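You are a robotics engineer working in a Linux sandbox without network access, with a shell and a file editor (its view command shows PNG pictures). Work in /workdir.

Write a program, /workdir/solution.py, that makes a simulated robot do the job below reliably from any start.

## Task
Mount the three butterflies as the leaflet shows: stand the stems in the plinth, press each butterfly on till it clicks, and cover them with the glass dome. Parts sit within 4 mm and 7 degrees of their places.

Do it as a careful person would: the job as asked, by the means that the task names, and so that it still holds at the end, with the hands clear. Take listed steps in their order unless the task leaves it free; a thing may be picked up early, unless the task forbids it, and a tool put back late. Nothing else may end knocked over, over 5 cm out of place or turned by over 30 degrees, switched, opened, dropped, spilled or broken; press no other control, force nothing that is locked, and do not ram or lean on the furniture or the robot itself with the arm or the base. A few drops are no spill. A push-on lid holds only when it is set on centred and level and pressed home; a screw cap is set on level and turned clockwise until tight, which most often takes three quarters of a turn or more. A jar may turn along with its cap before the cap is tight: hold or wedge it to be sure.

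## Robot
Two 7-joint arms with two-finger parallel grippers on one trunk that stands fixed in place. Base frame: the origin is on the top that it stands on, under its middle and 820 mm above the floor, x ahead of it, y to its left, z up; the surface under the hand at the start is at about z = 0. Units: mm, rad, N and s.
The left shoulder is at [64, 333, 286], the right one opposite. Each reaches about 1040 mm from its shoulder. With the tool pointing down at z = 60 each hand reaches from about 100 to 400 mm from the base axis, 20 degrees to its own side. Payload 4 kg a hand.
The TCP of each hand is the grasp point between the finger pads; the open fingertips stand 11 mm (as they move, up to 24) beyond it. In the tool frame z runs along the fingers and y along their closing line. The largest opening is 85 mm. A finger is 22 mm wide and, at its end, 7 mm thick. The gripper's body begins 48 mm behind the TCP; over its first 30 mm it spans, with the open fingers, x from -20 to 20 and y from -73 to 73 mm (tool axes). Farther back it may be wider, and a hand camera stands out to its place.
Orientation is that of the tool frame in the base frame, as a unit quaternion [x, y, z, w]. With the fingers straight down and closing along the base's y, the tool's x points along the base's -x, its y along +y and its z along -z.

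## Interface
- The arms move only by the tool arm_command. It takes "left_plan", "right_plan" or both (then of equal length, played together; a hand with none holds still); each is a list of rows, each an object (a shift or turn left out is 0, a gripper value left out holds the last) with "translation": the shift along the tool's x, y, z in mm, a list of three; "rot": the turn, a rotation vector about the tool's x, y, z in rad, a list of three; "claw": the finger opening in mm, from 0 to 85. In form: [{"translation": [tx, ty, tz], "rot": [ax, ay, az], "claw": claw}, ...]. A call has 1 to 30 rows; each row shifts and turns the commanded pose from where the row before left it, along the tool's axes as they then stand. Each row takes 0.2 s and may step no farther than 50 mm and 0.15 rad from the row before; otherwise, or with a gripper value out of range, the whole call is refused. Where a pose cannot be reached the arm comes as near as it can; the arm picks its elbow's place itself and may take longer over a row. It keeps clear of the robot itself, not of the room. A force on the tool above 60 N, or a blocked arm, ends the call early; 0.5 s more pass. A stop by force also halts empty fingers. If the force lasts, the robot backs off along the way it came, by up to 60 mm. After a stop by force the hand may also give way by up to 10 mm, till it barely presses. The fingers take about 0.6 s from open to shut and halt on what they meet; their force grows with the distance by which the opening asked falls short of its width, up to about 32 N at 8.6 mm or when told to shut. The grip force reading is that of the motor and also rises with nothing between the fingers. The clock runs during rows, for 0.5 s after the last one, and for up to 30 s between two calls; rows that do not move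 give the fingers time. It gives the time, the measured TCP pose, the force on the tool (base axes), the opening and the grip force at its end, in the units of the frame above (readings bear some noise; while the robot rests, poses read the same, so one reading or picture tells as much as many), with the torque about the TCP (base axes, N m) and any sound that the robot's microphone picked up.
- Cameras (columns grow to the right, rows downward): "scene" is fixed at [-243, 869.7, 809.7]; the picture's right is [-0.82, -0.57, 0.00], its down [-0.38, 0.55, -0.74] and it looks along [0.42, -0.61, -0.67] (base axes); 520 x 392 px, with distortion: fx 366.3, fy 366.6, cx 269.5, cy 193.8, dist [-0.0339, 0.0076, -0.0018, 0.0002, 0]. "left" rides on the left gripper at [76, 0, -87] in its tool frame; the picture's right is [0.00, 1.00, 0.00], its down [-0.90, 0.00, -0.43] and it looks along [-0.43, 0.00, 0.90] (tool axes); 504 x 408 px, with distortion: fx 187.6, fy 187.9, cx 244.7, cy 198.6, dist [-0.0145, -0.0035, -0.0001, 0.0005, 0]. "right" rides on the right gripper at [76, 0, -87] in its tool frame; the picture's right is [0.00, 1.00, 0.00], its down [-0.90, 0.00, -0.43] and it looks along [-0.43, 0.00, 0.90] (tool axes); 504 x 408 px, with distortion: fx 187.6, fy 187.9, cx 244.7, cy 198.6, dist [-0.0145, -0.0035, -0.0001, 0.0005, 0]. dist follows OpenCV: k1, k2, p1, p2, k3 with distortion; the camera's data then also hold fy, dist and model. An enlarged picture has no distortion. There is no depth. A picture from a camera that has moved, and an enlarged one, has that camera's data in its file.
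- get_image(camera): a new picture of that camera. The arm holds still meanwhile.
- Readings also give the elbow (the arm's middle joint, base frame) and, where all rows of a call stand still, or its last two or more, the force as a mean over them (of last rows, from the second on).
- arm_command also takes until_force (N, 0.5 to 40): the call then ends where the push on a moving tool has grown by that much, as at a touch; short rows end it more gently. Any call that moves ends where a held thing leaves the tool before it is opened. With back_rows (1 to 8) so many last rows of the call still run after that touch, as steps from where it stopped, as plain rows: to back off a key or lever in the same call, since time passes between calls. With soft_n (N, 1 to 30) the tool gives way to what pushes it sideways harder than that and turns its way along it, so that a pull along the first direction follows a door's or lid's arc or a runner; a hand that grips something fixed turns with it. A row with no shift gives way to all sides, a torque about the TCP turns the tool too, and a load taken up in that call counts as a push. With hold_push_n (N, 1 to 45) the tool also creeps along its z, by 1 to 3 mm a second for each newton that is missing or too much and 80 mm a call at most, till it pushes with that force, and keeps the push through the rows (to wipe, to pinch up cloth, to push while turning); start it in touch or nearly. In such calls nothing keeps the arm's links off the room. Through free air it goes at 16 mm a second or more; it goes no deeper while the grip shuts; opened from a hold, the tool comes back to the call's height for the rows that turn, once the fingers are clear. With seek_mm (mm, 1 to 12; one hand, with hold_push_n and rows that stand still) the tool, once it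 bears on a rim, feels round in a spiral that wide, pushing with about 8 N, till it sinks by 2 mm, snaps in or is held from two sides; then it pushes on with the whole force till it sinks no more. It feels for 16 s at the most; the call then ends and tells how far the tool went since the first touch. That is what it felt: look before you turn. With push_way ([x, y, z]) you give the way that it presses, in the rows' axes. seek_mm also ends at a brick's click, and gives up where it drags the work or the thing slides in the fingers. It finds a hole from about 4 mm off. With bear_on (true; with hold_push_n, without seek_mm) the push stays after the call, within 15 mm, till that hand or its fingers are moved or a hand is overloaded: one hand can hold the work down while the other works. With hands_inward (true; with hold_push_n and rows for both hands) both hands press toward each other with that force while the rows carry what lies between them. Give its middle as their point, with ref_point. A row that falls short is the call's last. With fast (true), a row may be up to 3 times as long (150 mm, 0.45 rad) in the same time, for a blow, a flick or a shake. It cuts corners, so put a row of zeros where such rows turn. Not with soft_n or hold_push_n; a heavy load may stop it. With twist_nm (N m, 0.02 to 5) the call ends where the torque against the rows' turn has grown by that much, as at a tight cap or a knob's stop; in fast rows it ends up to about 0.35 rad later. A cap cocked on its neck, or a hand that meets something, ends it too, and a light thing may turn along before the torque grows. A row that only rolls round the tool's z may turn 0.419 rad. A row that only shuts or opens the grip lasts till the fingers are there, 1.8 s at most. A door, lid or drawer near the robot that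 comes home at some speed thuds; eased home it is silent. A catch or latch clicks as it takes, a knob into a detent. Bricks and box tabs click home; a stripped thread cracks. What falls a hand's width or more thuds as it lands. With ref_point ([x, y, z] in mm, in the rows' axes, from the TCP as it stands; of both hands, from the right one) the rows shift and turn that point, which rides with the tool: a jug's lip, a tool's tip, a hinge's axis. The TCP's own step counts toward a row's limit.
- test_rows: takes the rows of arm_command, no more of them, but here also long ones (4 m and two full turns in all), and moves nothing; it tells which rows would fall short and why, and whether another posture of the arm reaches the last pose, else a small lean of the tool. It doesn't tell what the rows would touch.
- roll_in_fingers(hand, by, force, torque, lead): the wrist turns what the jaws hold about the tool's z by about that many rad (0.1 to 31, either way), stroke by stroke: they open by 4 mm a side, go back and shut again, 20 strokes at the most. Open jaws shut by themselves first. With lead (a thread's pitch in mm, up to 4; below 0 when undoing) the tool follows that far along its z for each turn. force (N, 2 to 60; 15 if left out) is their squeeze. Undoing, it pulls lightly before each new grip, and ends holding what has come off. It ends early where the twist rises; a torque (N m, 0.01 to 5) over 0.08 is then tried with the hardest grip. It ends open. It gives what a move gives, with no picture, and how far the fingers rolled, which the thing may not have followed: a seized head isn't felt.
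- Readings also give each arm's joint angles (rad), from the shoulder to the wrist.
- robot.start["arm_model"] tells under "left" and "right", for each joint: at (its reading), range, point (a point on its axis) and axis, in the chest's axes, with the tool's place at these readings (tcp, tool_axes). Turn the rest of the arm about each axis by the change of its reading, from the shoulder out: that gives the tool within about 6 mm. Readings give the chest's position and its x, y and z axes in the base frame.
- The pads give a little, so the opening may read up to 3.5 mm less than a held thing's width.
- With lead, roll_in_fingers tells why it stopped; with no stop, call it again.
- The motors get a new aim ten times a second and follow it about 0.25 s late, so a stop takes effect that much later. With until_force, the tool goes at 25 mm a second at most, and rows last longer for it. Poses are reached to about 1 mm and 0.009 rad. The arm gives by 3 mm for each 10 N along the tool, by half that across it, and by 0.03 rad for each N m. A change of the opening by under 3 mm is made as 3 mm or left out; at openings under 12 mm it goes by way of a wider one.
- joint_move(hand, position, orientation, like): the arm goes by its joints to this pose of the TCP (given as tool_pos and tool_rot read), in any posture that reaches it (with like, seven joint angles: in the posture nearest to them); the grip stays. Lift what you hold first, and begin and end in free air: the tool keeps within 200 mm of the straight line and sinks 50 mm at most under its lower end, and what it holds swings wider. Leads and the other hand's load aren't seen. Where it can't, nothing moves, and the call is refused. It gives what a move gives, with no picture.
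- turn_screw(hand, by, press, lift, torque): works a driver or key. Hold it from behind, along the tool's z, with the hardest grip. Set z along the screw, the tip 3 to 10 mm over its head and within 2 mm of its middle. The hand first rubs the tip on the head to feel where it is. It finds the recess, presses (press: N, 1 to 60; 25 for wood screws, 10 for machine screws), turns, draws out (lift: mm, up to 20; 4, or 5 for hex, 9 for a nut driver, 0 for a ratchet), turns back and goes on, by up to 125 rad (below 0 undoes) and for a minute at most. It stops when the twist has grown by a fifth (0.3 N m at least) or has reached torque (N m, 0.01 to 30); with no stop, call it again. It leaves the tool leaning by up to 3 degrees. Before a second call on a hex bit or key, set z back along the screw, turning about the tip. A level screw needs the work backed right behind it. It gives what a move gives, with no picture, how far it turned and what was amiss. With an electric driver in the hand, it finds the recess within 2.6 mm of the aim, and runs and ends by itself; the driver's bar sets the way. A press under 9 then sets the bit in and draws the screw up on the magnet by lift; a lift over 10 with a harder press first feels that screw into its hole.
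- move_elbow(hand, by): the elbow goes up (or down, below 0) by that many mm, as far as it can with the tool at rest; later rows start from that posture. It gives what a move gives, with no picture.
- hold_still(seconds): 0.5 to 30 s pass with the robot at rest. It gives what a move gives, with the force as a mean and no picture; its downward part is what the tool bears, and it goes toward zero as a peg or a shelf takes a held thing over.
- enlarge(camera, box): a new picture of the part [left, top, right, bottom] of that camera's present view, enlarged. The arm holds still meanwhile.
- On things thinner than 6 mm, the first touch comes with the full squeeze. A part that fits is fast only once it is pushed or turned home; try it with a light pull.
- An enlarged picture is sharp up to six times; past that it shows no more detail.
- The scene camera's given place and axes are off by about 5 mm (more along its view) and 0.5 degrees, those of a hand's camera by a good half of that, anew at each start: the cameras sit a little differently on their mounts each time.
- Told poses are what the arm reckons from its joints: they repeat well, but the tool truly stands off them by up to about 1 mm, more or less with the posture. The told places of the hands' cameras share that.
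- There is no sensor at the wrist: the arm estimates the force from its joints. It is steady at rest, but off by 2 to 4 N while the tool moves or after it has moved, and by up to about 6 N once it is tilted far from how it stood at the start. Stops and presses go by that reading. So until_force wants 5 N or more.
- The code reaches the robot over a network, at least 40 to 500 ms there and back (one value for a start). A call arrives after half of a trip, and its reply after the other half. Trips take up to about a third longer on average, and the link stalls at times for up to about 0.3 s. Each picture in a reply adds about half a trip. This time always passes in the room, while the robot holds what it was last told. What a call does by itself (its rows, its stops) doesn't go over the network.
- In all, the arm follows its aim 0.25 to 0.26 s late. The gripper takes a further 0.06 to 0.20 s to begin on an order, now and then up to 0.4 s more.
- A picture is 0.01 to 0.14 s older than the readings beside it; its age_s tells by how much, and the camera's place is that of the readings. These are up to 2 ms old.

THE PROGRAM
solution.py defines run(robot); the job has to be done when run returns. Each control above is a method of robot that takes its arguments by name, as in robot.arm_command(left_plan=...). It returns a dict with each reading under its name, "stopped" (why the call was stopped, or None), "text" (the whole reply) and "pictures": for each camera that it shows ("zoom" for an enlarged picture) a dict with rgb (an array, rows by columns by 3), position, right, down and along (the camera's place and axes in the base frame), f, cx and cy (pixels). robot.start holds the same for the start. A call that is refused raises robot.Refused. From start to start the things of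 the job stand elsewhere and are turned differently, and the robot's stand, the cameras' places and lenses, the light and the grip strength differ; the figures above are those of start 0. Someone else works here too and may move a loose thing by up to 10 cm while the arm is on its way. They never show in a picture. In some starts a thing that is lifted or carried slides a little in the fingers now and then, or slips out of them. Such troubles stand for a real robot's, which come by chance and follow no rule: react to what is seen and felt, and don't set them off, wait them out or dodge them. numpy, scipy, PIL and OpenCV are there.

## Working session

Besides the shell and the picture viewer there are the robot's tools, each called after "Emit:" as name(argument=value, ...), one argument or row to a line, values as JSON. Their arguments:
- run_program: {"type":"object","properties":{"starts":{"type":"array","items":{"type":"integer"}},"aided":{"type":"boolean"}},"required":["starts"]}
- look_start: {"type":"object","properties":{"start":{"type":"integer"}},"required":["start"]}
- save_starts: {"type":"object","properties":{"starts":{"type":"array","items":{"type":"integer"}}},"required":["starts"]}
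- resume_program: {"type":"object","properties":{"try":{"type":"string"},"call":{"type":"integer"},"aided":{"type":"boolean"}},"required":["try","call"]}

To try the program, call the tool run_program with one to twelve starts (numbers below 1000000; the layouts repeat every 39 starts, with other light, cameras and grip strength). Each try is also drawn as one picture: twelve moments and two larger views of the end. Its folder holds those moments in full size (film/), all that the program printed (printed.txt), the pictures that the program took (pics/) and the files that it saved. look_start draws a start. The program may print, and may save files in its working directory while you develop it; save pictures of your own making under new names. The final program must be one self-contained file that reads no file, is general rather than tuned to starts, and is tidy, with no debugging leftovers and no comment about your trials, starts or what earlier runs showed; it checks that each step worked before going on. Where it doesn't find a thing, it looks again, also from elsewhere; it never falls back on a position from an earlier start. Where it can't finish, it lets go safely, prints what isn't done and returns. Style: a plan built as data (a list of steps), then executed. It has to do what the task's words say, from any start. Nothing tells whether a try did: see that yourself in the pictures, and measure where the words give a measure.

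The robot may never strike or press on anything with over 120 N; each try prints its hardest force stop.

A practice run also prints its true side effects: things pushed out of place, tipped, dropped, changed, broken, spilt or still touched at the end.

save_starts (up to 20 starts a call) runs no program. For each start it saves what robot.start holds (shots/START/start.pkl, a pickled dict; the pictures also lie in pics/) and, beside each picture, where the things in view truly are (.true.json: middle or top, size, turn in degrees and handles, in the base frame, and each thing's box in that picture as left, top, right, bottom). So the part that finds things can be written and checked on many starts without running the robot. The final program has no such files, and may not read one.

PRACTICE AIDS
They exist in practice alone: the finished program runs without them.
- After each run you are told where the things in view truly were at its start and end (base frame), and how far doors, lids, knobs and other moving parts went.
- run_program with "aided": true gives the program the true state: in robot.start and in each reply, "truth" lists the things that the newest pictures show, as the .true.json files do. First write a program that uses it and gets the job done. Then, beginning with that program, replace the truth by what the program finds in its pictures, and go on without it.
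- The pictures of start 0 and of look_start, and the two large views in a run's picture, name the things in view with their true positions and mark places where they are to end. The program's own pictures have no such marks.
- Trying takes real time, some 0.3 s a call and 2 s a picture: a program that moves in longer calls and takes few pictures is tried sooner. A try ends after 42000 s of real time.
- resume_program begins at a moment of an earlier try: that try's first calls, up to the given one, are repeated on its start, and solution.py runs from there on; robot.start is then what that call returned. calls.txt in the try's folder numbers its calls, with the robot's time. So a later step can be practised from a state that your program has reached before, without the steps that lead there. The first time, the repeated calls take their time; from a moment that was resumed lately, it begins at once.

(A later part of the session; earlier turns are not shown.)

```bash
cd /workdir; sed -n 160,270p runs/034_start167/printed.txt | cut -c1-200
```

```text
F150 glance plinth [ 275.7 -305.9    7.9] tilt 0.2 yaw 0.2 q 0.91 sh [0.91] seen [0.82] pics [50] moved 0.9
F151 glance dome [ 214.1 -116.5    9.7] tilt 0.3 yaw 179.8 q 0.79 sh [0.79] seen [1.] pics [51] moved 2.6 err [1.2 1.9 1.2] tilt 0
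  #122 l rows 7  [274.3, -21.0, 259.7] F[-1.5, 0.9, -0.4] gap 16.4 el 17  
  #123 l rows 7  [249.4, -224.2, 198.7] F[0.3, 1.0, -1.0] gap 16.4 el 3  
  #124 l rows 2  [245.9, -214.5, 139.0] F[0.5, 0.9, 0.2] gap 16.4 el 3  
F152 take medium stem [ 238.9 -203.2   12.2] tilt 0.3 yaw -0.0 q 0.82 sh [0.86 0.77] seen [0.92 0.89] pics [52, 53] moved 0.4 err [-0.1 -0.3 -0.3] tilt 0
  #127 l rows 2  [244.2, -212.5, 124.0] F[-0.6, 0.1, 0.0] gap 16.4 el 4  
  #128 l rows 9 {'until_force': 10} [241.3, -207.3, 90.5] F[0.4, 0.4, -0.2] gap 16.4 el 7  
  #129 l rows 1  [241.4, -207.3, 91.0] F[0.3, 0.2, 0.0] gap 6.0 el 7  
  #130 l rows 6  [240.8, -207.7, 122.9] F[0.7, 1.1, -1.2] gap 6.0 el 7  
F153 glance plinth [ 275.7 -305.9    7.9] tilt 0.2 yaw 0.2 q 0.91 sh [0.91] seen [0.81] pics [54] moved 0.9 err [ 0.6  0.1 -0.1] tilt 0
F154 glance dome [ 213.2 -118.8    8.9] tilt 0.6 yaw 179.8 q 0.63 sh [0.63] seen [0.38] pics [55] moved 1.2 err [ 0.4 -1.7  0.4] tilt 0
  #133 l rows 12  [247.4, -234.5, 124.0] F[-0.8, 1.0, -1.0] gap 6.0 el 21  
  #134 l rows 12  [253.9, -259.5, 124.3] F[-0.6, 0.0, -0.3] gap 6.0 el 49  
  #135 l rows 12  [261.1, -285.6, 125.3] F[-0.1, 1.6, -0.8] gap 6.0 el 70  
  #136 l elbow el 53 q [1.173, 0.895, -0.311, 1.108, 0.426, 1.079, 2.126]
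F155 glance plinth [ 275.7 -305.9    7.9] tilt 0.2 yaw 0.2 q 0.90 sh [0.9] seen [0.81] pics [56] moved 0.9 err [ 0.6  0.1 -0.1] tilt 0
  #138 r rows 8  [275.1, -414.3, 132.8] F[-1.6, 0.7, 0.7] gap 85.2 el 15  
F156 glance plinth [ 275.7 -305.8    8.1] tilt 0.2 yaw 0.1 q 0.86 sh [0.86] seen [0.83] pics [58] moved 0.9 err [0.6 0.2 0.1] tilt 0
  #141 r rows 7  [268.4, -419.1, 125.8] F[-1.7, 0.2, 0.5] gap 85.2 el 29  
  #142 r rows 7  [260.1, -423.2, 118.2] F[-1.4, 1.9, 1.8] gap 85.2 el 49  
  #143 r rows 7  [252.4, -426.7, 111.4] F[-1.4, 1.5, 2.0] gap 85.2 el 75  
  #144 r elbow el 45 q [-0.817, 0.45, 0.367, 2.365, -0.689, 0.941, -0.457]
  #145 r rows 7  [244.5, -431.7, 103.6] F[-2.3, -0.1, 1.3] gap 85.2 el 77  
  #146 r elbow el 42 q [-1.051, 0.545, 0.293, 2.386, -0.761, 0.965, -0.855]
F157 register plinth [ 275.2 -306.2    8.3] tilt 0.0 yaw -0.2 q 0.83 sh [0.83 0.76 0.9 ] seen [0.89 0.87 0.71] pics [57, 59, 60] moved 0.4 err [ 0.2 -0.2  0.3] tilt 0
F158 fit_held medium stem [ 265.8 -287.5   46.9] tilt 0.2 yaw -150.2 q 0.70 sh [0.67 0.72 0.71] seen [0.82 0.8  0.92] pics [57, 59, 60] moved 1.0 err [-0.4 -0.5  0.4] tilt 0
  #149 l rows 1  [260.2, -286.3, 115.5] F[-0.7, 0.7, -0.9] gap 6.0 el 53  
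  #150 l rows 1  [260.6, -285.9, 115.7] F[0.4, 0.7, -1.0] gap 6.0 el 54  
  #151 l rows 14 {'until_force': 7} [260.4, -286.6, 93.1] F[0.5, 0.9, 0.7] gap 6.0 el 54 stopped in row 14 (left hand): the force on the tool changed by as much as was asked; the commanded pose now li
  #152 l rows 1  [260.4, -286.6, 93.0] F[0.4, 0.7, 0.3] gap 16.8 el 54  
  #153 l rows 6  [253.1, -281.7, 142.8] F[0.2, 0.3, -1.4] gap 16.8 el 55  
F159 register plinth [ 275.  -306.7    8.4] tilt 0.0 yaw -0.1 q 0.75 sh [0.82 0.69] seen [0.73 0.82] pics [61, 62] moved 0.6 err [ 0.  -0.7  0.4] tilt 0
F160 review medium stem [ 264.4 -288.8   14.5] tilt 0.1 yaw -0.1 q 0.67 sh [0.67 0.67] seen [0.92 0.84] pics [61, 62] moved 0.4 err [ 0.3 -0.8  0. ] tilt 0
F161 review long stem [ 296.  -307.2   14.7] tilt 0.3 yaw -0.1 q 0.71 sh [0.7  0.72] seen [0.78 0.65] pics [61, 62] moved 0.6 err [-0.2 -0.2  0.2] tilt 0
  #156 r rows 8  [252.6, -475.8, 160.9] F[-1.0, 1.1, 2.4] gap 85.2 el 16  
  #157 r rows 8  [260.4, -521.2, 216.6] F[-1.2, 0.4, 1.6] gap 85.2 el 2  
  #158 r rows 8  [268.2, -565.5, 273.8] F[-1.3, -0.4, 0.4] gap 85.2 el 3  
  #159 r rows 8  [275.9, -610.5, 331.0] F[-1.0, -1.8, -0.6] gap 85.2 el 6  
  #160 l rows 1  [253.5, -281.7, 142.5] F[0.0, 0.3, -1.3] gap 16.8 el 54  
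F162 glance dome [ 213.  -118.4    8.8] tilt 0.6 yaw 179.6 q 0.79 sh [0.79] seen [0.45] pics [63] moved 1.1 err [-0.7 -1.1  0.3] tilt 0
  #162 l rows 9  [330.5, -65.3, 163.7] F[0.1, 0.1, -1.2] gap 16.8 el 63  
  #163 l elbow el 25 q [0.742, 0.401, -0.155, 1.948, -0.22, 0.503, 2.269]
  #164 l rows 5  [304.5, -28.3, 109.2] F[0.8, 1.0, -0.1] gap 16.8 el 6  
F163 take short stem [305.  -28.3   0.7] tilt 0.5 yaw -0.0 q 0.85 sh [0.85 0.  ] seen [1. 0.] pics [64, 65] moved 0.8 err [-0.2 -0.3  0.2] tilt 0
  #167 l rows 2  [304.8, -28.0, 93.5] F[0.9, 1.2, 1.6] gap 16.8 el 6  
  #168 l rows 9 {'until_force': 10} [304.1, -29.3, 59.4] F[0.5, 0.1, 0.8] gap 16.8 el 8  
  #169 l rows 1  [304.2, -29.4, 59.6] F[0.5, 0.2, 0.7] gap 16.8 el 8  
  #170 l rows 1  [304.2, -27.9, 59.6] F[1.1, -0.7, 0.2] gap 16.8 el 9  
  #171 l rows 1  [304.5, -28.1, 59.2] F[1.3, -0.6, -0.1] gap 6.0 el 9  
  #172 l rows 6  [304.7, -28.1, 92.4] F[-0.6, 0.6, -0.8] gap 0.0 el 11 stopped in row 6 (left hand): the held thing left the tool; the commanded pose is now the measured one 
Setback: stopped in row 6 (left hand): the held thing left the tool; the commanded pose is now the measured one
  #174 l rows 15  [304.6, -28.2, 240.1] F[0.3, 0.5, -2.6] gap 0.0 el 9  
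  #175 l rows 7  [302.8, 24.1, 259.6] F[-1.0, -1.3, 0.4] gap 0.0 el 2  
  #176 l rows 7  [300.1, 75.8, 279.7] F[-0.8, -1.1, -0.6] gap 0.0 el 3  
  #177 l rows 7  [297.8, 127.6, 301.8] F[0.7, 0.6, 0.1] gap 0.0 el 3  
  #178 l rows 7  [296.6, 179.5, 320.1] F[0.1, -0.3, 1.1] gap 0.0 el 13  
  #179 l rows 1  [296.6, 179.6, 320.0] F[0.4, -0.4, 0.5] gap 85.2 el 13  
  #180 r rows 1  [275.6, -610.4, 330.6] F[-1.1, -1.9, -0.4] gap 85.2 el 6  
  #181 l rows 7  [299.8, 124.3, 318.4] F[0.2, 0.0, -0.9] gap 85.2 el 3  
  #182 l rows 7  [303.8, 70.1, 317.0] F[-0.5, 2.2, -1.0] gap 85.2 el 0  
  #183 l rows 7  [307.6, 14.7, 314.9] F[0.7, 0.3, -0.7] gap 85.2 el 7  
  #184 l rows 7  [310.7, -40.5, 313.3] F[0.0, 2.8, -0.4] gap 85.2 el 19  
  #185 r rows 5  [324.1, -449.7, 313.5] F[-1.7, -1.7, 0.4] gap 85.2 el 3  
F164 check_on board [ 275.6 -250.3    0.7] tilt 0.0 yaw -0.0 q 0.93 sh [0.93 0.94] seen [0.93 0.96] pics [68, 69] moved 0.2
F165 find_plinth plinth [ 275.2 -306.5    8. ] tilt 0.0 yaw 0.1 q 0.84 sh [0.85 0.83] seen [0.7  0.73] pics [70, 71] moved 0.3
F172 find_plinth plinth [ 275.2 -306.5    8. ] tilt 0.0 yaw 0.3 q 0.79 sh [0.78 0.8 ] seen [0.74 0.71] pics [70, 71] moved 0.0
F173 find_plinth plinth [ 275.2 -306.5    8. ] tilt 0.0 yaw 0.2 q 0.84 sh [0.84 0.83] seen [0.7  0.72] pics [70, 71] moved 0.0
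F174 find_plinth plinth [ 275.2 -306.5    8.1] tilt 0.0 yaw 0.1 q 0.80 sh [0.82 0.78] seen [0.66 0.76] pics [70, 71] moved 0.0
F181 register plinth [ 275.2 -306.5    8.1] tilt 0.0 yaw 0.2 q 0.84 sh [0.85 0.83] seen [0.7  0.72] pics [72, 73] moved 0.0
F182 review medium stem [ 264.5 -288.7   14.2] tilt 0.0 yaw -0.1 q 0.80 sh [0.81 0.79] seen [0.89 0.9 ] pics [72, 73] moved 0.5 err [ 0.5 -0.7 -0.3] tilt 0
F183 review long stem [ 296.2 -307.    14.4] tilt 0.2 yaw -0.1 q 0.82 sh [0.83 0.81] seen [0.9  0.93] pics [72, 73] moved 0.6 err [ 0.   0.  -0.1] tilt 0
F184 check_on dome [ 213.2 -118.     7.9] tilt 0.1 yaw 180.0 q 0.84 sh [0.84 0.84] seen [1. 1.] pics [74, 75] moved 0.4 err [ 0.1  0.1 -0.6] tilt 0
F185 check_on blue butterfly [ 194.5 -180.8   15.9] tilt 97.1 yaw -90.2 q 0.70 sh [0.77 0.65] seen [0.64 1.  ] pics [80, 81] moved 0.2 err [0.5 0.4 0.2] tilt 97
F186 check_on orange butterfly [ 297.2 -420.7   16.4] tilt 1.7 yaw -0.6 q 0.62 sh [0.65 0.58] seen [1. 1.] pics [82, 83] moved 0.1 err [ 0.1 -0.4  0.4] tilt 0
F187 check_on yellow butterfly [ 255.4 -421.6   16.1] tilt 0.5 yaw 0.1 q 0.75 sh [0.78 0.71] seen [0.8  0.88] pics [84, 85] moved 0.4 err [ 0.3 -0.5  0.1] tilt 0
F188 check_on short stem [304.9 -27.4   0.1] tilt 1.7 yaw -0.0 q 0.03 sh [0.01 0.06] seen [1. 1.] pics [86, 87] moved 1.4 err [   2.2 -239.3   15.6] tilt 90
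F192 find short stem [ 213.7 -401.     7.3] tilt 0.8 yaw -0.0 q 0.34 sh [0.64 0.   0.04 0.  ] seen [0.92 0.   0.92 0.  ] pics [76, 77, 78, 79] moved 1.8 err [ -88.3 -612.7   22.8] tilt 90
F193 find short stem [ 253.5 -402.7    6.9] tilt 3.3 yaw 0.0 q 0.41 sh [0.61 0.   0.03 0.  ] seen [0.85 0.   0.46 0.  ] pics [76, 77, 78, 79] moved 2.7 err [ -48.4 -613.4   22.4] tilt 90
F195 find short stem [ 293.6 -402.3    7.9] tilt 3.9 yaw -0.0 q 0.37 sh [0.59 0.   0.02 0.  ] seen [0.89 0.   0.58 0.  ] pics [76, 77, 78, 79] moved 1.9 err [  -9.  -612.9   23.4] tilt 90
F196 find short stem [ 292.4 -394.1   18.8] tilt 8.6 yaw -0.2 q 0.30 sh [0.53 0.   0.06 0.  ] seen [1.   0.   0.96 0.  ] pics [76, 77, 78, 79] moved 1.7 err [ -10.5 -602.9   34. ] tilt 90
F197 find short stem [ 292.7 -291.1   32.5] tilt 4.7 yaw -0.0 q 0.39 sh [0.55 0.58 0.16 0.14] seen [0.92 0.92 0.66 0.66] pics [76, 77, 78, 79] moved 2.0 err [  -9.  -504.9   47.9] tilt 90
F198 find short stem [ 262.  -274.7   34.4] tilt 1.1 yaw -0.0 q 0.32 sh [0.46 0.47 0.14 0.14] seen [1.   1.   0.76 0.76] pics [76, 77, 78, 79] moved 0.6 err [ -39.9 -487.1   49.9] tilt 90
F201 find short stem [ 187.5 -159.7   10.4] tilt 8.7 yaw 0.2 q 0.32 sh [0.72 0.7  0.25 0.26] seen [0.17 0.17 1.   1.  ] pics [76, 77, 78, 79] moved 2.4 err [-113.4 -368.5   25.6] tilt 90
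F205 find short stem [ 221.1 -422.5    8.3] tilt 8.3 yaw -0.1 q 0.44 sh [0.09 0.   0.75 0.  ] seen [0.9 0.  1.  0. ] pics [76, 77, 78, 79] moved 2.9 err [ -77.6 -634.9   23.5] tilt 90
F207 find short stem [ 271.9 -297.9   33.3] tilt 2.4 yaw -0.0 q 0.34 sh [0.19 0.25 0.45 0.39] seen [0.64 0.45 0.93 0.93] pics [76, 77, 78, 79] moved 1.5 err [ -30.3 -508.9   48.8] tilt 90
F209 find short stem [ 299.4 -419.8    5.4] tilt 11.9 yaw -0.5 q 0.43 sh [0.16 0.   0.59 0.  ] seen [0.56 0.   0.94 0.  ] pics [76, 77, 78, 79] moved 3.5 err [   1.5 -634.    20.4] tilt 90
F210 find short stem [ 306.6 -423.3   17.4] tilt 1.5 yaw -0.0 q 0.31 sh [0.23 0.   0.37 0.  ] seen [0.81 0.   1.   0.  ] pics [76, 77, 78, 79] moved 1.3 err [   4.  -635.1   32.8] tilt 90
F219 find short stem [ 220.8 -422.3    8.5] tilt 8.5 yaw -0.1 q 0.46 sh [0.11 0.8 ] seen [0.93 1.  ] pics [88, 89] moved 0.3 err [ -77.9 -634.8   23.7] tilt 90
F220 find short stem [ 253.6 -403.1    7.5] tilt 6.0 yaw 0.0 q 0.40 sh [0.64 0.02] seen [0.86 0.55] pics [90, 91] moved 0.8 err [ -48.3 -612.8   22.8] tilt 90
F221 find short stem [ 206.3 -443.5   18.6] tilt 94.2 yaw 76.7 q 0.39 sh [0.51 0.   0.23 0.  ] seen [0.96 0.   0.77 0.  ] pics [76, 77, 78, 79] moved 8.3 err [ -90.6 -633.6    9.9] tilt 90
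F223 find short stem [ 297.1 -419.7   32.8] tilt 73.7 yaw 100.4 q 0.40 sh [0.56 0.   0.2  0.  ] seen [0.91 0.   0.74 0.  ] pics [76, 77, 78, 79] moved 1.2 err [  -8.8 -610.5   32.1] tilt 90
F224 find short stem [ 289.7 -415.1   33. ] tilt 111.6 yaw -168.2 q 0.35 sh [0.42 0.   0.26 0.  ] seen [0.86 0.   0.66 0.  ] pics [76, 77, 78, 79] moved 3.9 err [ -32.7 -631.6   17.7] tilt 90
F235 find short stem [384.7 -38.2  23.7] tilt 57.7 yaw 94.7 q 0.33 sh [0.   0.36 0.   0.3 ] seen [0.   1.   0.   0.92] pics [76, 77, 78, 79] moved 2.2 err [  80.2 -231.4   28.7] tilt 90
F241 find short stem [ 255.7 -349.9   33.3] tilt 88.7 yaw 64.7 q 0.35 sh [0.35 0.39 0.39 0.06] seen [0.57 0.12 0.69 0.08] pics [76, 77, 78, 79] moved 5.3 err [ -36.7 -541.6   26.8] tilt 90
F242 find short stem [ 161.9 -215.2    2.5] tilt 95.9 yaw 46.0 q 0.33 sh [0.45 0.45 0.14 0.09] seen [0.24 0.24 0.14 0.14] pics [76, 77, 78, 79] moved 1.4 err [-124.6 -411.1   -6.9] tilt 90
F248 find short stem [ 247.5 -422.5   25.3] tilt 89.6 yaw 179.0 q 0.36 sh [0.3  0.   0.43 0.  ] seen [0.98 0.   0.84 0.  ] pics [76, 77, 78, 79] moved 3.6 err [ -77.  -634.1   18.5] tilt 90
F249 find short stem [ 247.7 -422.1   26.1] tilt 90.0 yaw 179.5 q 0.37 sh [0.3  0.   0.45 0.  ] seen [0.98 0.   0.84 0.  ] pics [76, 77, 78, 79] moved 4.3 err [ -76.8 -633.9   19.1] tilt 90
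F250 find short stem [ 256.9 -422.2   38.5] tilt 91.2 yaw -179.0 q 0.32 sh [0.27 0.   0.37 0.  ] seen [0.89 0.   0.82 0.  ] pics [76, 77, 78, 79] moved 2.4 err [ -67.6 -634.6   31. ] tilt 90
F251 find short stem [ 289.3 -424.9   23.6] tilt 83.8 yaw 173.1 q 0.38 sh [0.35 0.   0.41 0.  ] seen [0.9  0.   0.72 0.  ] pics [76, 77, 78, 79] moved 4.0 err [ -34.9 -634.2   19. ] tilt 90
F252 find short stem [ 293.3 -426.8   35. ] tilt 83.9 yaw 171.2 q 0.31 sh [0.28 0.   0.35 0.  ] seen [0.98 0.   0.74 0.  ] pics [76, 77, 78, 79] moved 2.1 err [ -30.8 -635.4   30.4] tilt 90
F253 find short stem [417.   11.   14.8] tilt 92.4 yaw 178.4 q 0.37 sh [0.   0.19 0.   0.56] seen [0.   1.   0.   0.94] pics [76, 77, 78, 79] moved 1.2 err [  92.5 -200.3    6.8] tilt 90
F254 find short stem [418.4  23.6   5.7] tilt 90.7 yaw -179.4 q 0.31 sh [0.   0.11 0.   0.52] seen [0.   1.   0.   0.95] pics [76, 77, 78, 79] moved 0.8 err [  93.9 -188.6   -1.6] tilt 90
F256 find short stem [ 219.8 -210.4   54.2] tilt 133.8 yaw 150.3 q 0.44 sh [0.41 0.42 0.44 0.48] seen [0.88 0.88 1.   1.  ] pics [76, 77, 78, 79] moved 1.8 err [ -94.8 -412.1   31.6] tilt 90
F257 find short stem [ 225.6 -197.7   28.2] tilt 91.1 yaw 169.7 q 0.33 sh [0.28 0.31 0.36 0.34] seen [0.6 0.6 1.  1. ] pics [76, 77, 78, 79] moved 3.7 err [ -98.5 -405.7   20.8] tilt 90
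F260 find short stem [ 205.4 -185.8   18.8] tilt 91.4 yaw -82.3 q 0.33 sh [0.27 0.27 0.35 0.41] seen [0.79 0.79 0.96 0.96] pics [76, 77, 78, 79] moved 4.4 err [ -93.6 -420.1   11.2] tilt 90
F261 find short stem [ 220.3 -209.7   54.6] tilt 136.4 yaw 153.3 q 0.35 sh [0.34 0.37] seen [0.9 1. ] pics [92, 93] moved 0.9 err [ -94.5 -412.9   31.3] tilt 90
Setback: cannot find the short stem
  #215 l rows 1  [310.6, -40.7, 313.1] F[-0.2, 3.0, -0.3] gap 85.2 el 19  
  #216 l rows 7  [306.6, 14.3, 315.4] F[-0.1, 1.9, 0.8] gap 85.2 el 7  
  #217 l rows 7  [303.5, 70.2, 316.9] F[-0.7, -0.2, -1.4] gap 85.2 el 2  
```

```bash
cd /workdir; cat src/50_bench.py; cat src/60_survey.py
```

```text
# --------------------------------------------------------------------------------------- bench

IN_FRONT = shift(290, -250, 0)    # where the hands look first, before the board has been seen
RESTS = {"left": shift(20, 430, 320) @ hanging(0), "right": shift(0, -360, 330) @ hanging(0)}


class Bench:
    """The two hands and the things that are known to stand or lie before them."""

    def __init__(self, robot):
        self.link = Link(robot)
        self.hands = [Hand(self.link, side) for side in SHOULDERS]
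        self.things, self.pressed, self.is_calibrated = {}, set(), False
        self.doubts = 1     # reasons to look over the table anew, counted since that last succeeded
        self.retries = 0    # how often the present step has failed

    @property
    def board(self):
        return self.things["board"].pose if "board" in self.things else IN_FRONT

    def other(self, hand):
        return self.hands[1 - self.hands.index(hand)]

    def holder(self, name):
        return next((hand for hand in self.hands if hand.load and hand.load.name == name), None)

    def body(self, name):
        return self.holder(name).held if self.holder(name) else self.things[name]

    def ground(self, point):
        """The height of the board or the table under the point."""
        return BOARD_TOP * (np.abs(carry(inv(self.board), point)[0, :2]) < (95, 200)).all()

    def riders(self):
        """The parts that rest on the plinth."""
        return [name for name in STEP_OF if {name, "plinth"} <= set(self.things) and not self.holder(name)
                and norm((self.things[name].at(0) - self.things["plinth"].at(0))[:2]) < 35]

    def move_plinth(self, pose):
        """What rests on it goes along.  Leaning stems make it seem turned a little, which is not believed."""
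        if self.riders() and norm(rotvec(inv(pose) @ self.things["plinth"].pose)) < np.radians(3.5):
            pose = shift(pose[:3, 3] - self.things["plinth"].at(0)) @ self.things["plinth"].pose
        for name in self.riders():
            self.things[name] = self.things[name].moved(pose @ inv(self.things["plinth"].pose))
        self.things["plinth"] = Body("plinth", pose)

    def scenery(self, *without):
        return [solid for name in self.things if name not in without for solid in self.body(name).solids()]

    def fixtures(self):
        return TABLE_AND_POST + [solid.moved(self.board) for solid in KEEP_OUT]

    def screens(self, hand):
        """What of the robot may stand in the view of the hand's camera, but for that hand."""
        return [hand.column, *self.other(hand).limb()]

    def obstacles(self, hand, *without, alone=False):
        """What the hand has to keep clear of, but for the things named; alone, it has the other arm at its rest.

        Till the dome is found it may stand anywhere.
        """
        other = self.other(hand)
        rest = self.board @ RESTS[other.side]
        solids = self.fixtures() + self.scenery(*without, hand.load and hand.load.name)
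        solids += other.limb_at(rest, other.raised_elbow(rest), ARM_BERTH) if alone else other.limb()
        if "dome" not in self.things:
            solids.append(box((-400, 400), (-400, 500), (0, TALLEST)).moved(self.board))
        return solids

    def view(self, hand, points=None):
        picture = hand.picture(points)
        blockers = [solid.moved(hand.pose) for solid in gripper(hand.gap)[1:]] + self.screens(hand)
        return View(picture, eye_of(picture) @ hand.mount_error, blockers, hand.doubt)

    def route(self, hand, goal):
        """The shortest free way to the goal, or None; its legs come in stages."""
        ends, cargo, obstacles = np.array([hand.pose, goal]), hand.cargo(), self.obstacles(hand)
        end_rooms, least_ease = hand.room(ends, cargo, obstacles), min(-0.05, *(hand.ease(ends) - 0.03))

        def fits(poses):
            is_near = norm(poses[:, None, :3, 3] - ends[:, :3, 3], axis=2) < 90
            needed = np.where(is_near, np.minimum(end_rooms - 2, 14), 14).min(1)
            return hand.room(poses, cargo, obstacles) >= needed

        @cache
        def wrist_turns(a, b):
            for turns in (0, 1, -1):
                poses = line(stops[a], stops[b], 10, turns)
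                if hand.ease(poses).min() >= least_ease:
                    return turns if fits(poses).all() else None
            return None

        middle = ends[:, :3, 3].mean(0)
        stops = np.array([shift(lift * UP) @ backed(end, back) for end in ends
                          for lift, back in product((40, 90, 160, 240, 0), (0, 60, 140)) if lift or back]
                         + [shift(self.board[0, 3] + 50, middle[1] + aside, 340) @ hanging(heading)
                            for aside, heading in product((-120, 0, 120), (0, 90, 270))] + list(hand.trail))
        stops = np.vstack([ends, stops[(hand.ease(stops) >= least_ease) & fits(stops)]])
        lengths = 40 + distance(stops[:, None], stops)
        for _ in range(120):
            distances, onward = dijkstra(lengths, indices=1, return_predecessors=True)
            if distances[0] == np.inf:
                break
            path = [0]
            while path[-1] != 1:
                path.append(onward[path[-1]])
            blocked = next(((a, b) for a, b in zip(path, path[1:]) if wrist_turns(a, b) is None), None)
            if blocked is None:
                return [line(stops[a], stops[b], 300.0, wrist_turns(a, b)) for a, b in zip(path, path[1:])]
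            lengths[blocked] = lengths[blocked[::-1]] = np.inf
        return None

    def glance(self, body):
        """Make sure that nobody has moved the thing, if one of the cameras can tell."""
        points = np.vstack([solid.skin(25) for solid in body.shape.solids[:1]])
        points = carry(body.pose, points[points[:, 2] < 11])
        hand = max(self.hands, key=lambda hand: hand.sees(hand.pose[None], points)[0] * unhidden(
            points, (hand.pose @ hand.mount)[:3, 3], self.screens(hand), 3.0).mean())
        views = [self.view(hand, body.bounds(8))]
        if fit(body, [2.5, 2.5, 1, 1, 1, 2], views, self.scenery(body.name)).is_refuted:
            raise Setback(f"the {body.name} is not where it was")

    def travel(self, hand, goal):
        """Go there by a free way; before going down near the plinth or the dome, look whether they have stayed."""
        if hand.off(goal) < 3:
            return
        legs = self.route(hand, goal)
        if legs is None:
            raise Setback(f"the {hand.side} hand has no free way")
        for name in () if self.doubts else ("plinth", "dome"):
            near = cylinder(170, 0, TALLEST).moved(self.things[name].pose)
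            if not self.holder(name) and clearance(goal[None], hand.cargo(), [near])[0] < 0:
                self.glance(self.things[name])
        for leg in legs:
            hand.trail.append(hand.pose)
            for stage in leg:
                hand.move(stage, 25.0 if hand.load else 35.0)
                hand.raise_elbow()

    def stand_by(self, *hands, posts=RESTS):
        """Send hands to their posts, higher with the dome, and open those that are empty."""
        goals = {hand: shift(80 * (self.holder("dome") is hand) * UP) @ self.board @ posts[hand.side] for hand in hands}
        if len(hands) > 1 and self.route(hands[0], goals[hands[0]]) is None:
            hands = hands[::-1]
        for hand in hands:
            self.travel(hand, goals[hand])
            if not hand.load and hand.gap < OPEN - 3:
                hand.grip(OPEN)

    def watch(self, hand, points, subjects, earlier, moves):
        """Bring the hand's camera to where it sees the points well, from another side than the earlier eyes.

        It leaves the other hand room for these moves.
        """
        centre, other = points.mean(0), self.other(hand).limb()
        screens = [replace(solid, is_clear=False) for solid in self.scenery(*subjects)] + self.screens(hand)
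        obstacles = self.obstacles(hand) + [solid.moved(shift(move)) for move in moves for solid in other]
        poses, merits = [], []
        for bearing, slope, remove in product(range(0, 360, 20), (22, 38), (180, 250, 330)):
            eye = (shift(centre) @ turn("z", bearing) @ turn("y", -slope))[:3] @ (remove, 0, 0, 1)
            spread = min([norm(np.cross(unit(np.cross(UP, eye - centre)), unit(np.cross(UP, was - centre))))
                          for was in earlier], default=1.0)
            merit = 4 * unhidden(points, eye, screens, 2.0).mean() + 2 * min(spread, 0.9) - remove / 300
            for lean, heading in product((0, 20, 40), range(0, 360, 45)):
                attitude = turn("z", bearing) @ turn("y", lean) @ hanging(heading)
                poses.append(shift(eye - (attitude @ hand.mount)[:3, 3]) @ attitude)
                merits.append(merit - lean / 200)
        poses = np.array(poses)
        centred = unit(carry(inv(poses @ hand.mount), points))[..., 2].mean(1)
        merits += 4 * hand.sees(poses, points) + 0.5 * centred - np.array([hand.off(pose) for pose in poses]) / 900
        merits[hand.ease(poses) < 0.1] = -np.inf
        for batch in np.split(np.argsort(-merits)[:600], 20):
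            for pose in poses[batch][hand.is_free(poses[batch], hand.cargo(), obstacles)]:
                if self.route(hand, pose) is not None:
                    return self.travel(hand, pose)
        raise Setback(f"the {hand.side} hand finds no place to watch from")


# -------------------------------------------------------------------------------------- survey

# Places to look from, in the board's frame; each further survey uses the next pair.
LOOKOUTS = [{"left": shift(35, 210, 313) @ hanging(180), "right": shift(49, -200, 313) @ hanging(0)},
            {"left": shift(20, 255, 290) @ hanging(0), "right": shift(-20, -60, 290) @ hanging(0)},
            {"left": shift(-60, 120, 290) @ hanging(180), "right": shift(20, -195, 290) @ hanging(225)}]

LEVELS = (0.0, BOARD_TOP, 17.0, 24.5, BOARD_TOP + FELT_TOP)    # table, board, propped up, rack or ledge, felt


def looseness(body, scale=1.0):
    """How far the thing may be off (the spread for a fit), and the pivot for that."""
    if body.name in ("board", "plinth"):
        return np.r_[2 * scale, 2 * scale, 0.3, 0, 0, 1.5 * scale], body.pose
    if tilt(body.pose) > 30:
        return scale * np.array([2, 2, 2, 6, 6, 6]), body.pose @ shift(0, 0, 22)
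    lean = 1.5 if body.name == "dome" else 2.0
    return scale * np.array([1.5, 1.5, 1.2, lean, lean, 5 * (body.name in BUTTERFLIES)]), body.pose


def refit(bench, body, views, scale=1.0, without=()):
    spread, pivot = looseness(body, scale)
    return fit(body, spread, views, bench.scenery(body.name, *without), pivot)


def close_ups(bench, body):
    return [bench.view(hand, body.bounds(8)) for hand in bench.hands]


def stances(name, is_lying):
    """The ways the thing may stand or lie, on the origin."""
    if name == "dome":
        leans = [turn("z", heading) @ shift(0, 0, -2) @ turn("y", 6) for heading in range(0, 360, 45)]
        return [np.eye(4), *leans]
    if not is_lying:
        yaws = range(0, 180, 30) if name in BUTTERFLIES else (0, -3, 3) if name == "board" else [0]
        return [turn("z", yaw) for yaw in yaws]
    headings = np.linspace(0, 360, int(SHAPES[name].length * 0.6), endpoint=False)
    return [shift(0, 0, 5) @ turn("z", heading) @ turn("y", 90) @ shift(0, 0, -22) for heading in headings]


def sightings(bench, name, is_lying, tiles):
    """What scans of the tiles find, slid along the line of sight to each level where something would bear it."""
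    bearers = [solid for solid in TABLE_AND_POST + bench.scenery() if not solid.is_clear]
    for view, area in tiles:
        for body in scan(name, stances(name, is_lying), view, area, 1.6 if name in SMALL_PARTS else 3.0)[:5]:
            if is_lying and name in STEMS:
                yield propped(body, view, [other for other, _ in tiles])
            ray = body.at(22) - view.eye[:3, 3]
            for level in {"board": [0], "dome": LEVELS[:2]}.get(name, LEVELS):
                slid = body.moved(shift(ray * (level - area[:, 2].min()) / ray[2]))
                if name not in SMALL_PARTS or -3 < clearance(slid.pose[None], slid.shape.solids, bearers)[0] < 4:
                    yield slid


def guesses(bench, missing, tiles):
    """Batches of poses to try while things are missing: rack and pegs, the plinth, then what scans find."""
    if missing[0] in STEMS:
        seats, searches = RACK_HOLES, list(product(missing, [False])) + list(product(missing, [True]))
    elif missing[0] in BUTTERFLIES:
        seats, searches = PEGS, [(missing[-1], True), (missing[-1], False)]
    else:
        seats, searches = [], [(missing[0], False)]
    yield [Body(name, bench.board @ shift(seat)) for name, seat in product(missing, seats)]
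    if bench.doubts > 1:
        yield [Body(name, STEP_OF[name].seat(bench).pose @ turn("z", yaw))
               for name in missing if name in STEP_OF and STEP_OF[name].base in bench.things
               for yaw in (range(0, 180, 20) if name in BUTTERFLIES else [0])]
    for name, is_lying in searches:
        if name in missing:
            yield sightings(bench, name, is_lying, tiles)


def is_plausible(bench, body):
    """It is in its seat, or else it rests on something low and is not inside another thing."""
    is_inside = body.name in SMALL_PARTS and any(
        solid.distance(body.at(26)) < 3 * (name in STEP_OF)
        for name in bench.things if name != "dome" for solid in bench.body(name).solids())
    is_seated = body.name in STEP_OF and STEP_OF[body.name].would_seat(bench, body)
    return is_seated or -7 < body.bounds()[:, 2].min() < 40 and not is_inside


def is_convincing(bench, result):
    """A small part has to show in both cameras, till every lookout has been tried."""
    least = 0.3 if result.body.name in SMALL_PARTS and bench.doubts <= len(LOOKOUTS) else 0.0
    is_well_seen = result.seen.min() >= least and result.seen.sum() > 0.4
    return result.is_sure and is_well_seen and is_plausible(bench, result.body)


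def check_on(bench, name):
    """Measure a loose thing where it was last seen, and forget it if it does not show there."""
    result = refit(bench, bench.things[name], close_ups(bench, bench.things[name]), 1.5)
    if result.is_sure:
        bench.things[name] = result.body
    elif result.seen.max() > 0.3:
        del bench.things[name]


def find(bench, names, tiles):
    """Find the loose things of one kind: where they were last seen, or else anywhere in the tiles."""
    names = [name for name in names if not bench.holder(name) and name not in bench.riders()]
    for name in [name for name in names if name in bench.things]:
        check_on(bench, name)
    sought = [name for name in names if name not in bench.things]
    views, missing, tints = [view for view, _ in tiles], list(sought), {}
    for batch in guesses(bench, missing, tiles) if missing else ():
        fits = [refit(bench, body, views, 2.0) for body in batch if is_plausible(bench, body)]
        for rough in sorted(fits, key=lambda result: -result.evidence)[:9]:
            if missing and rough.quality > ROUGH and is_plausible(bench, rough.body):
                near = close_ups(bench, Body(missing[0], rough.body.pose))
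                rivals = missing if missing[0] in STEMS else missing[:1]
                result = max((refit(bench, Body(name, rough.body.pose), near) for name in rivals),
                             key=lambda result: result.evidence)
                if is_convincing(bench, result):
                    bench.things[result.body.name] = result.body
                    missing.remove(result.body.name)
                    if result.body.name in BUTTERFLIES:
                        tints[result.body.name] = tint(result.body, near)
    if tints:
        name_by_colour(bench, tints, sought)


def insist_on(bench, names):
    missing = [name for name in names if name not in bench.things]
    if missing:
        raise Setback("cannot find the " + " and the ".join(missing))


def name_by_colour(bench, tints, names):
    """Share the names out among newly found butterflies so that their colours fit best."""
    def agreement(choice):
        hues = np.radians([BUTTERFLIES[name] for name in choice])
        return dot(np.c_[np.cos(hues), np.sin(hues)], np.array(list(tints.values()))).sum()

    poses = [bench.things.pop(name).pose for name in tints]
    for name, pose in zip(max(permutations(names, len(tints)), key=agreement), poses):
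        bench.things[name] = Body(name, pose)


def fit_plinth(bench, pose, views, scale=1.0):
    """Fit the plinth from that pose on, taking along what rests on it."""
    filled = [step.spot[:2] for step in PLAN if step.part in STEMS and step.is_seated(bench)]
    plinth, scenery = Body("plinth", pose, plinth_shape(filled)), bench.scenery("plinth", *bench.riders())
    for name in bench.riders():
        scenery += bench.things[name].moved(pose @ inv(bench.things["plinth"].pose)).solids()
    return fit(plinth, looseness(plinth, scale)[0], views, scenery)


def find_plinth(bench, tiles):
    """Try where it was last seen and then what scans find, with each way that its holes may lie."""
    scans = (body for view, area in tiles for body in scan("plinth", stances("plinth", False), view, area, 3.0)[:3])
    for guess in chain([bench.things["plinth"]] if "plinth" in bench.things else [], scans):
        views = close_ups(bench, guess)
        rough = fit_plinth(bench, shift(*guess.at(0)[:2], bench.ground(guess.at(0))), views, 2.0)
        if rough.quality > ROUGH - 0.05:
            result = max((fit_plinth(bench, shift(rough.body.at(0)) @ turn("z", yaw), views, 1.5)
                          for yaw in range(-56, 57, 8)), key=lambda result: result.evidence)
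            if result.quality > SURE:
                return bench.move_plinth(result.body.pose)
    raise Setback("cannot find the plinth")


def register(bench, views):
    """Find the plinth in the views, and shift the views till they agree on where it is."""
    result = fit_plinth(bench, bench.things["plinth"].pose, views)
    if result.quality < SURE:
        raise Setback("the plinth is not where it was")
    bench.move_plinth(result.body.pose)
    for view, slip in zip(views, result.slips):
        view.eye, view.doubt = view.eye @ twist(slip), 0.1


def fit_seated(bench, name, views):
    """Measure how a stem, or the butterfly on it, leans about their hole."""
    step = STEP_OF[name]
    body = bench.things[name] if step.clicks else step.place(bench)
    spread = [0.6, 0.6, 1.2, 2, 2, 5] if step.clicks else [0.4, 0.4, 0.7, 2.5, 2.5, 0]
    pivot = body.pose @ shift(0, 0, FELT_TOP - HOLE_DEPTH / 2 - step.spot[2])
    return fit(body, spread, views, bench.scenery(name), pivot)


def review(bench, views):
    """Measure what rests on the plinth and forget what has plainly gone; tells what was seen well."""
    register(bench, views)
    seen = []
    for name in reversed(bench.riders()):
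        is_seated = name != "dome" and STEP_OF[name].is_seated(bench)
        result = fit_seated(bench, name, views) if is_seated else refit(bench, bench.things[name], views, 1.3)
        if result.quality > SURE:
            bench.things[name] = result.body
            seen.append(name)
        elif result.is_refuted and not STEP_OF[name].is_capped(bench):
            del bench.things[name]
    return seen


def calibrate(bench, hand):
    """Learn how the camera sits on the hand, from the plinth seen with the wrist turned both ways."""
    plinth, views = bench.things["plinth"], []
    side = np.sign(hand.shoulder[1])
    for offset, turns in (((45, 130 * side, 290), (-80, 80)), ((45, 70 * side, 220), (80, -80))):
        spot = plinth.at(0) + offset
        outward = np.degrees(np.arctan2(*(spot - hand.shoulder)[1::-1]))
        for angle in turns:
            pose = shift(spot) @ hanging(outward + angle)
            if hand.is_free(pose[None], hand.cargo(), bench.obstacles(hand))[0]:
                bench.travel(hand, pose)
                views.append(bench.view(hand, plinth.bounds(5)))
                views[-1].doubt = 0.4
    if len(views) < 2:
        raise Setback(f"the {hand.side} hand cannot get over the plinth")
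    middle = np.mean([refit(bench, plinth, [view], 3.0).body.at(0) for view in views], axis=0)
    plinth = plinth.moved(shift(middle - plinth.at(0)))
    result = fit(plinth, looseness(plinth, 0.7)[0], views, bench.scenery("plinth"), None, [3, 3, 3, 0.3, 0.3, 0.3])
    if result.shares.min() < SURE:
        raise Setback(f"the {hand.side} camera could not be calibrated")
    bench.move_plinth(result.body.pose)
    hand.mount_error, hand.doubt = hand.mount_error @ twist(result.slips.mean(0)), 0.8


def survey(bench):
    """Look over the table with both hands, from other places and more widely each time that it fails."""
    def strip(front, back, right, left, frame=None, floor=5):
        corners = np.array(list(product((front, back), (right, left), (floor, floor + 45))), float)
        return carry(bench.board if frame is None else frame, corners)

    posts = LOOKOUTS[(bench.doubts - 1) % len(LOOKOUTS)]
    bench.stand_by(*bench.hands, posts=posts)
    whole = [(bench.view(hand), strip(-200, 160, -300, 400)) for hand in bench.hands]
    find(bench, ["board"], whole)
    insist_on(bench, ["board"])
    find_plinth(bench, whole)
    if bench.riders():
        points = np.vstack([bench.things[name].bounds(5) for name in ("plinth", *bench.riders())])
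        review(bench, [bench.view(hand, points) for hand in bench.hands])
    find(bench, ["dome"], whole)
    insist_on(bench, ["dome"])
    if not bench.is_calibrated:
        for hand in bench.hands:
            bench.stand_by(bench.other(hand))
            calibrate(bench, hand)
        bench.is_calibrated = True
        bench.stand_by(*bench.hands, posts=posts)
        for name in ("board", "dome"):
            check_on(bench, name)
        insist_on(bench, ["board", "dome"])
    areas = [strip(-135, 140, y, y + 270) for y in (-235, 15)]
    if bench.doubts > 1:
        areas = [strip(-200, 150, y, y + 270) for y in (-340, -90, 160)]
        areas.append(strip(-65, 65, -65, 65, bench.things["plinth"].pose, FELT_TOP))
    tiles = [(bench.view(hand, area), area) for hand in bench.hands for area in areas]
    for names in (BUTTERFLIES, STEMS):
        find(bench, names, tiles)
    insist_on(bench, SMALL_PARTS)
    bench.doubts = 0
```

```bash
cd /workdir; ls runs/034_start167 runs/034_start167/film | head -40; sed -n 170,182p runs/034_start167/calls.txt | cut -c1-250; grep -n -i "thud\|sound" runs/034_start167/printed.txt | head; cat dev_log.py 2>/dev/null || cat src/dev_log.py
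```

```text
runs/034_start167:
calls.txt
film
film.png
log.pkl
mov.pkl
pics
printed.txt
solution.py

runs/034_start167/film:
00_0s.png
01_37s.png
02_74s.png
03_109s.png
04_185s.png
05_264s.png
06_332s.png
07_493s.png
08_696s.png
09_883s.png
10_1045s.png
11_1203s.png
170 322.9 s arm_command
171 324.4 s arm_command
172 326.3 s arm_command
173 327.6 s hold_still
174 331.5 s arm_command
175 333.8 s arm_command
176 336.1 s arm_command
177 338.3 s arm_command
178 340.6 s arm_command
179 342.3 s arm_command
180 343.3 s arm_command
181 345.9 s arm_command
182 348.1 s arm_command


# ---- dev logging
import pickle, time, builtins
LOG=[]; MOV=[]; DEV={'pad':3500,'n':0,'t0':time.process_time()}
def _sol(S): return [(s.frame,s.half,s.is_round,s.is_clear) for s in S]
def desc(b):
    return f"{b.name} {np.round(b.pose[:3,3],1)} tilt {tilt(b.pose):.1f} yaw {np.degrees(np.arctan2(-b.pose[0,1],b.pose[1,1])):.1f}"
np.set_printoptions(precision=2,suppress=True,linewidth=200)
_call=Link.call
def call(self,control,**k):
    was=dict(self.readings); r=_call(self,control,**k); DEV['calls']=DEV.get('calls',0)+1; DEV['link']=self
    if control=='enlarge': r['pictures']['zoom']['id']=DEV['n']; DEV['n']+=1
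    if control=='arm_command':
        h='left' if 'left_plan' in k else 'right'
        rows=k[h+'_plan']
        if len(rows)==1 and 'rot' in rows[0]: MOV.append((h,Rotation.from_quat(was[h+'_tool_rot']).apply(rows[0]['translation']),np.subtract(r[h+'_tool_pos'],was[h+'_tool_pos']),DEV['calls']))
        print(f"  #{DEV['calls']} {h[0]} rows {len(k[h+'_plan'])} {({a:b for a,b in k.items() if 'plan' not in a and a!='push_way'}) or ''} {r[h+'_tool_pos']} F{r[h+'_wrist_force']} gap {r[h+'_finger_gap']} el {norm(r[h+'_elbow']-DEV['hands'][h].posture(DEV['hands'][h].pose[None])[0][0,0]):.0f}",(r.get('stopped') or '')[:160],r.get('heard') or '',*[l[:200] for l in r['text'].split('\n') if 'out of reach' in l])
    if control=='move_elbow': h=k['hand']; print(f"  #{DEV['calls']} {h[0]} elbow el {norm(r[h+'_elbow']-DEV['hands'][h].posture(DEV['hands'][h].pose[None])[0][0,0]):.0f} q {r[h+'_joint angles']}")
    return r
Link.call=call
_hi=Hand.__init__
def hi(self,link,side): _hi(self,link,side); DEV.setdefault('hands',{})[side]=self
Hand.__init__=hi
_vi=View.__init__
def vi(self,picture,*a,**k): _vi(self,picture,*a,**k); self.id=picture.get('id')
View.__init__=vi
_fit=fit
def fit(body,spread,views,scenery=(),pivot=None,mount_spread=None):
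    import sys
    eyes=[v.eye for v in views]
    F=_fit(body,spread,views,scenery,pivot,mount_spread)
    fr=sys._getframe(1); tags=[]
    while fr and len(tags)<3:
        if not fr.f_code.co_name.startswith('<') and fr.f_code.co_name not in('refit','fit_plinth','fit_seated'): tags.append(fr.f_code.co_name)
        fr=fr.f_back
    tr=[t for t in DEV['link'].readings.get('truth') or [] if all(w in t['name'] for w in body.name.split()) and 'size' in t]
    e=''
    if tr: e=f" err {np.round(F.body.at(F.body.shape.length/2)-tr[0]['centre'],1)} tilt {tr[0]['tilt']}"
    if F.quality>.3 and tags[0]!='find_plinth' or F.quality>.65 or 'find' not in tags[0]: print(f"F{len(LOG)} {tags[0]} {desc(F.body)} q {F.quality:.2f} sh {F.shares} seen {F.seen} pics {[v.id for v in views]} moved {norm(F.body.at(22)-body.at(22)):.1f}{e}")
    LOG.append(dict(tag=tags,name=body.name,pose0=body.pose,spread=spread,pivot=pivot,mount=mount_spread,scenery=_sol(scenery),views=[(v.id,e,v.doubt,_sol(v.blockers)) for v,e in zip(views,eyes)],pose=F.body.pose,shares=F.shares,seen=F.seen,slips=F.slips,quality=F.quality,truth=tr[0] if tr else None,call=DEV['calls']))
    return F
_run=run
def run(robot):
    try: _run(robot)
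    finally:
        pickle.dump(LOG,open('log.pkl','wb')); pickle.dump(MOV,open('mov.pkl','wb'))
        print('cpu',round(time.process_time()-DEV['t0']),'pics',DEV['n'])
        print('\n'*DEV.get('pad',0),end='')
PATIENCE=10
```

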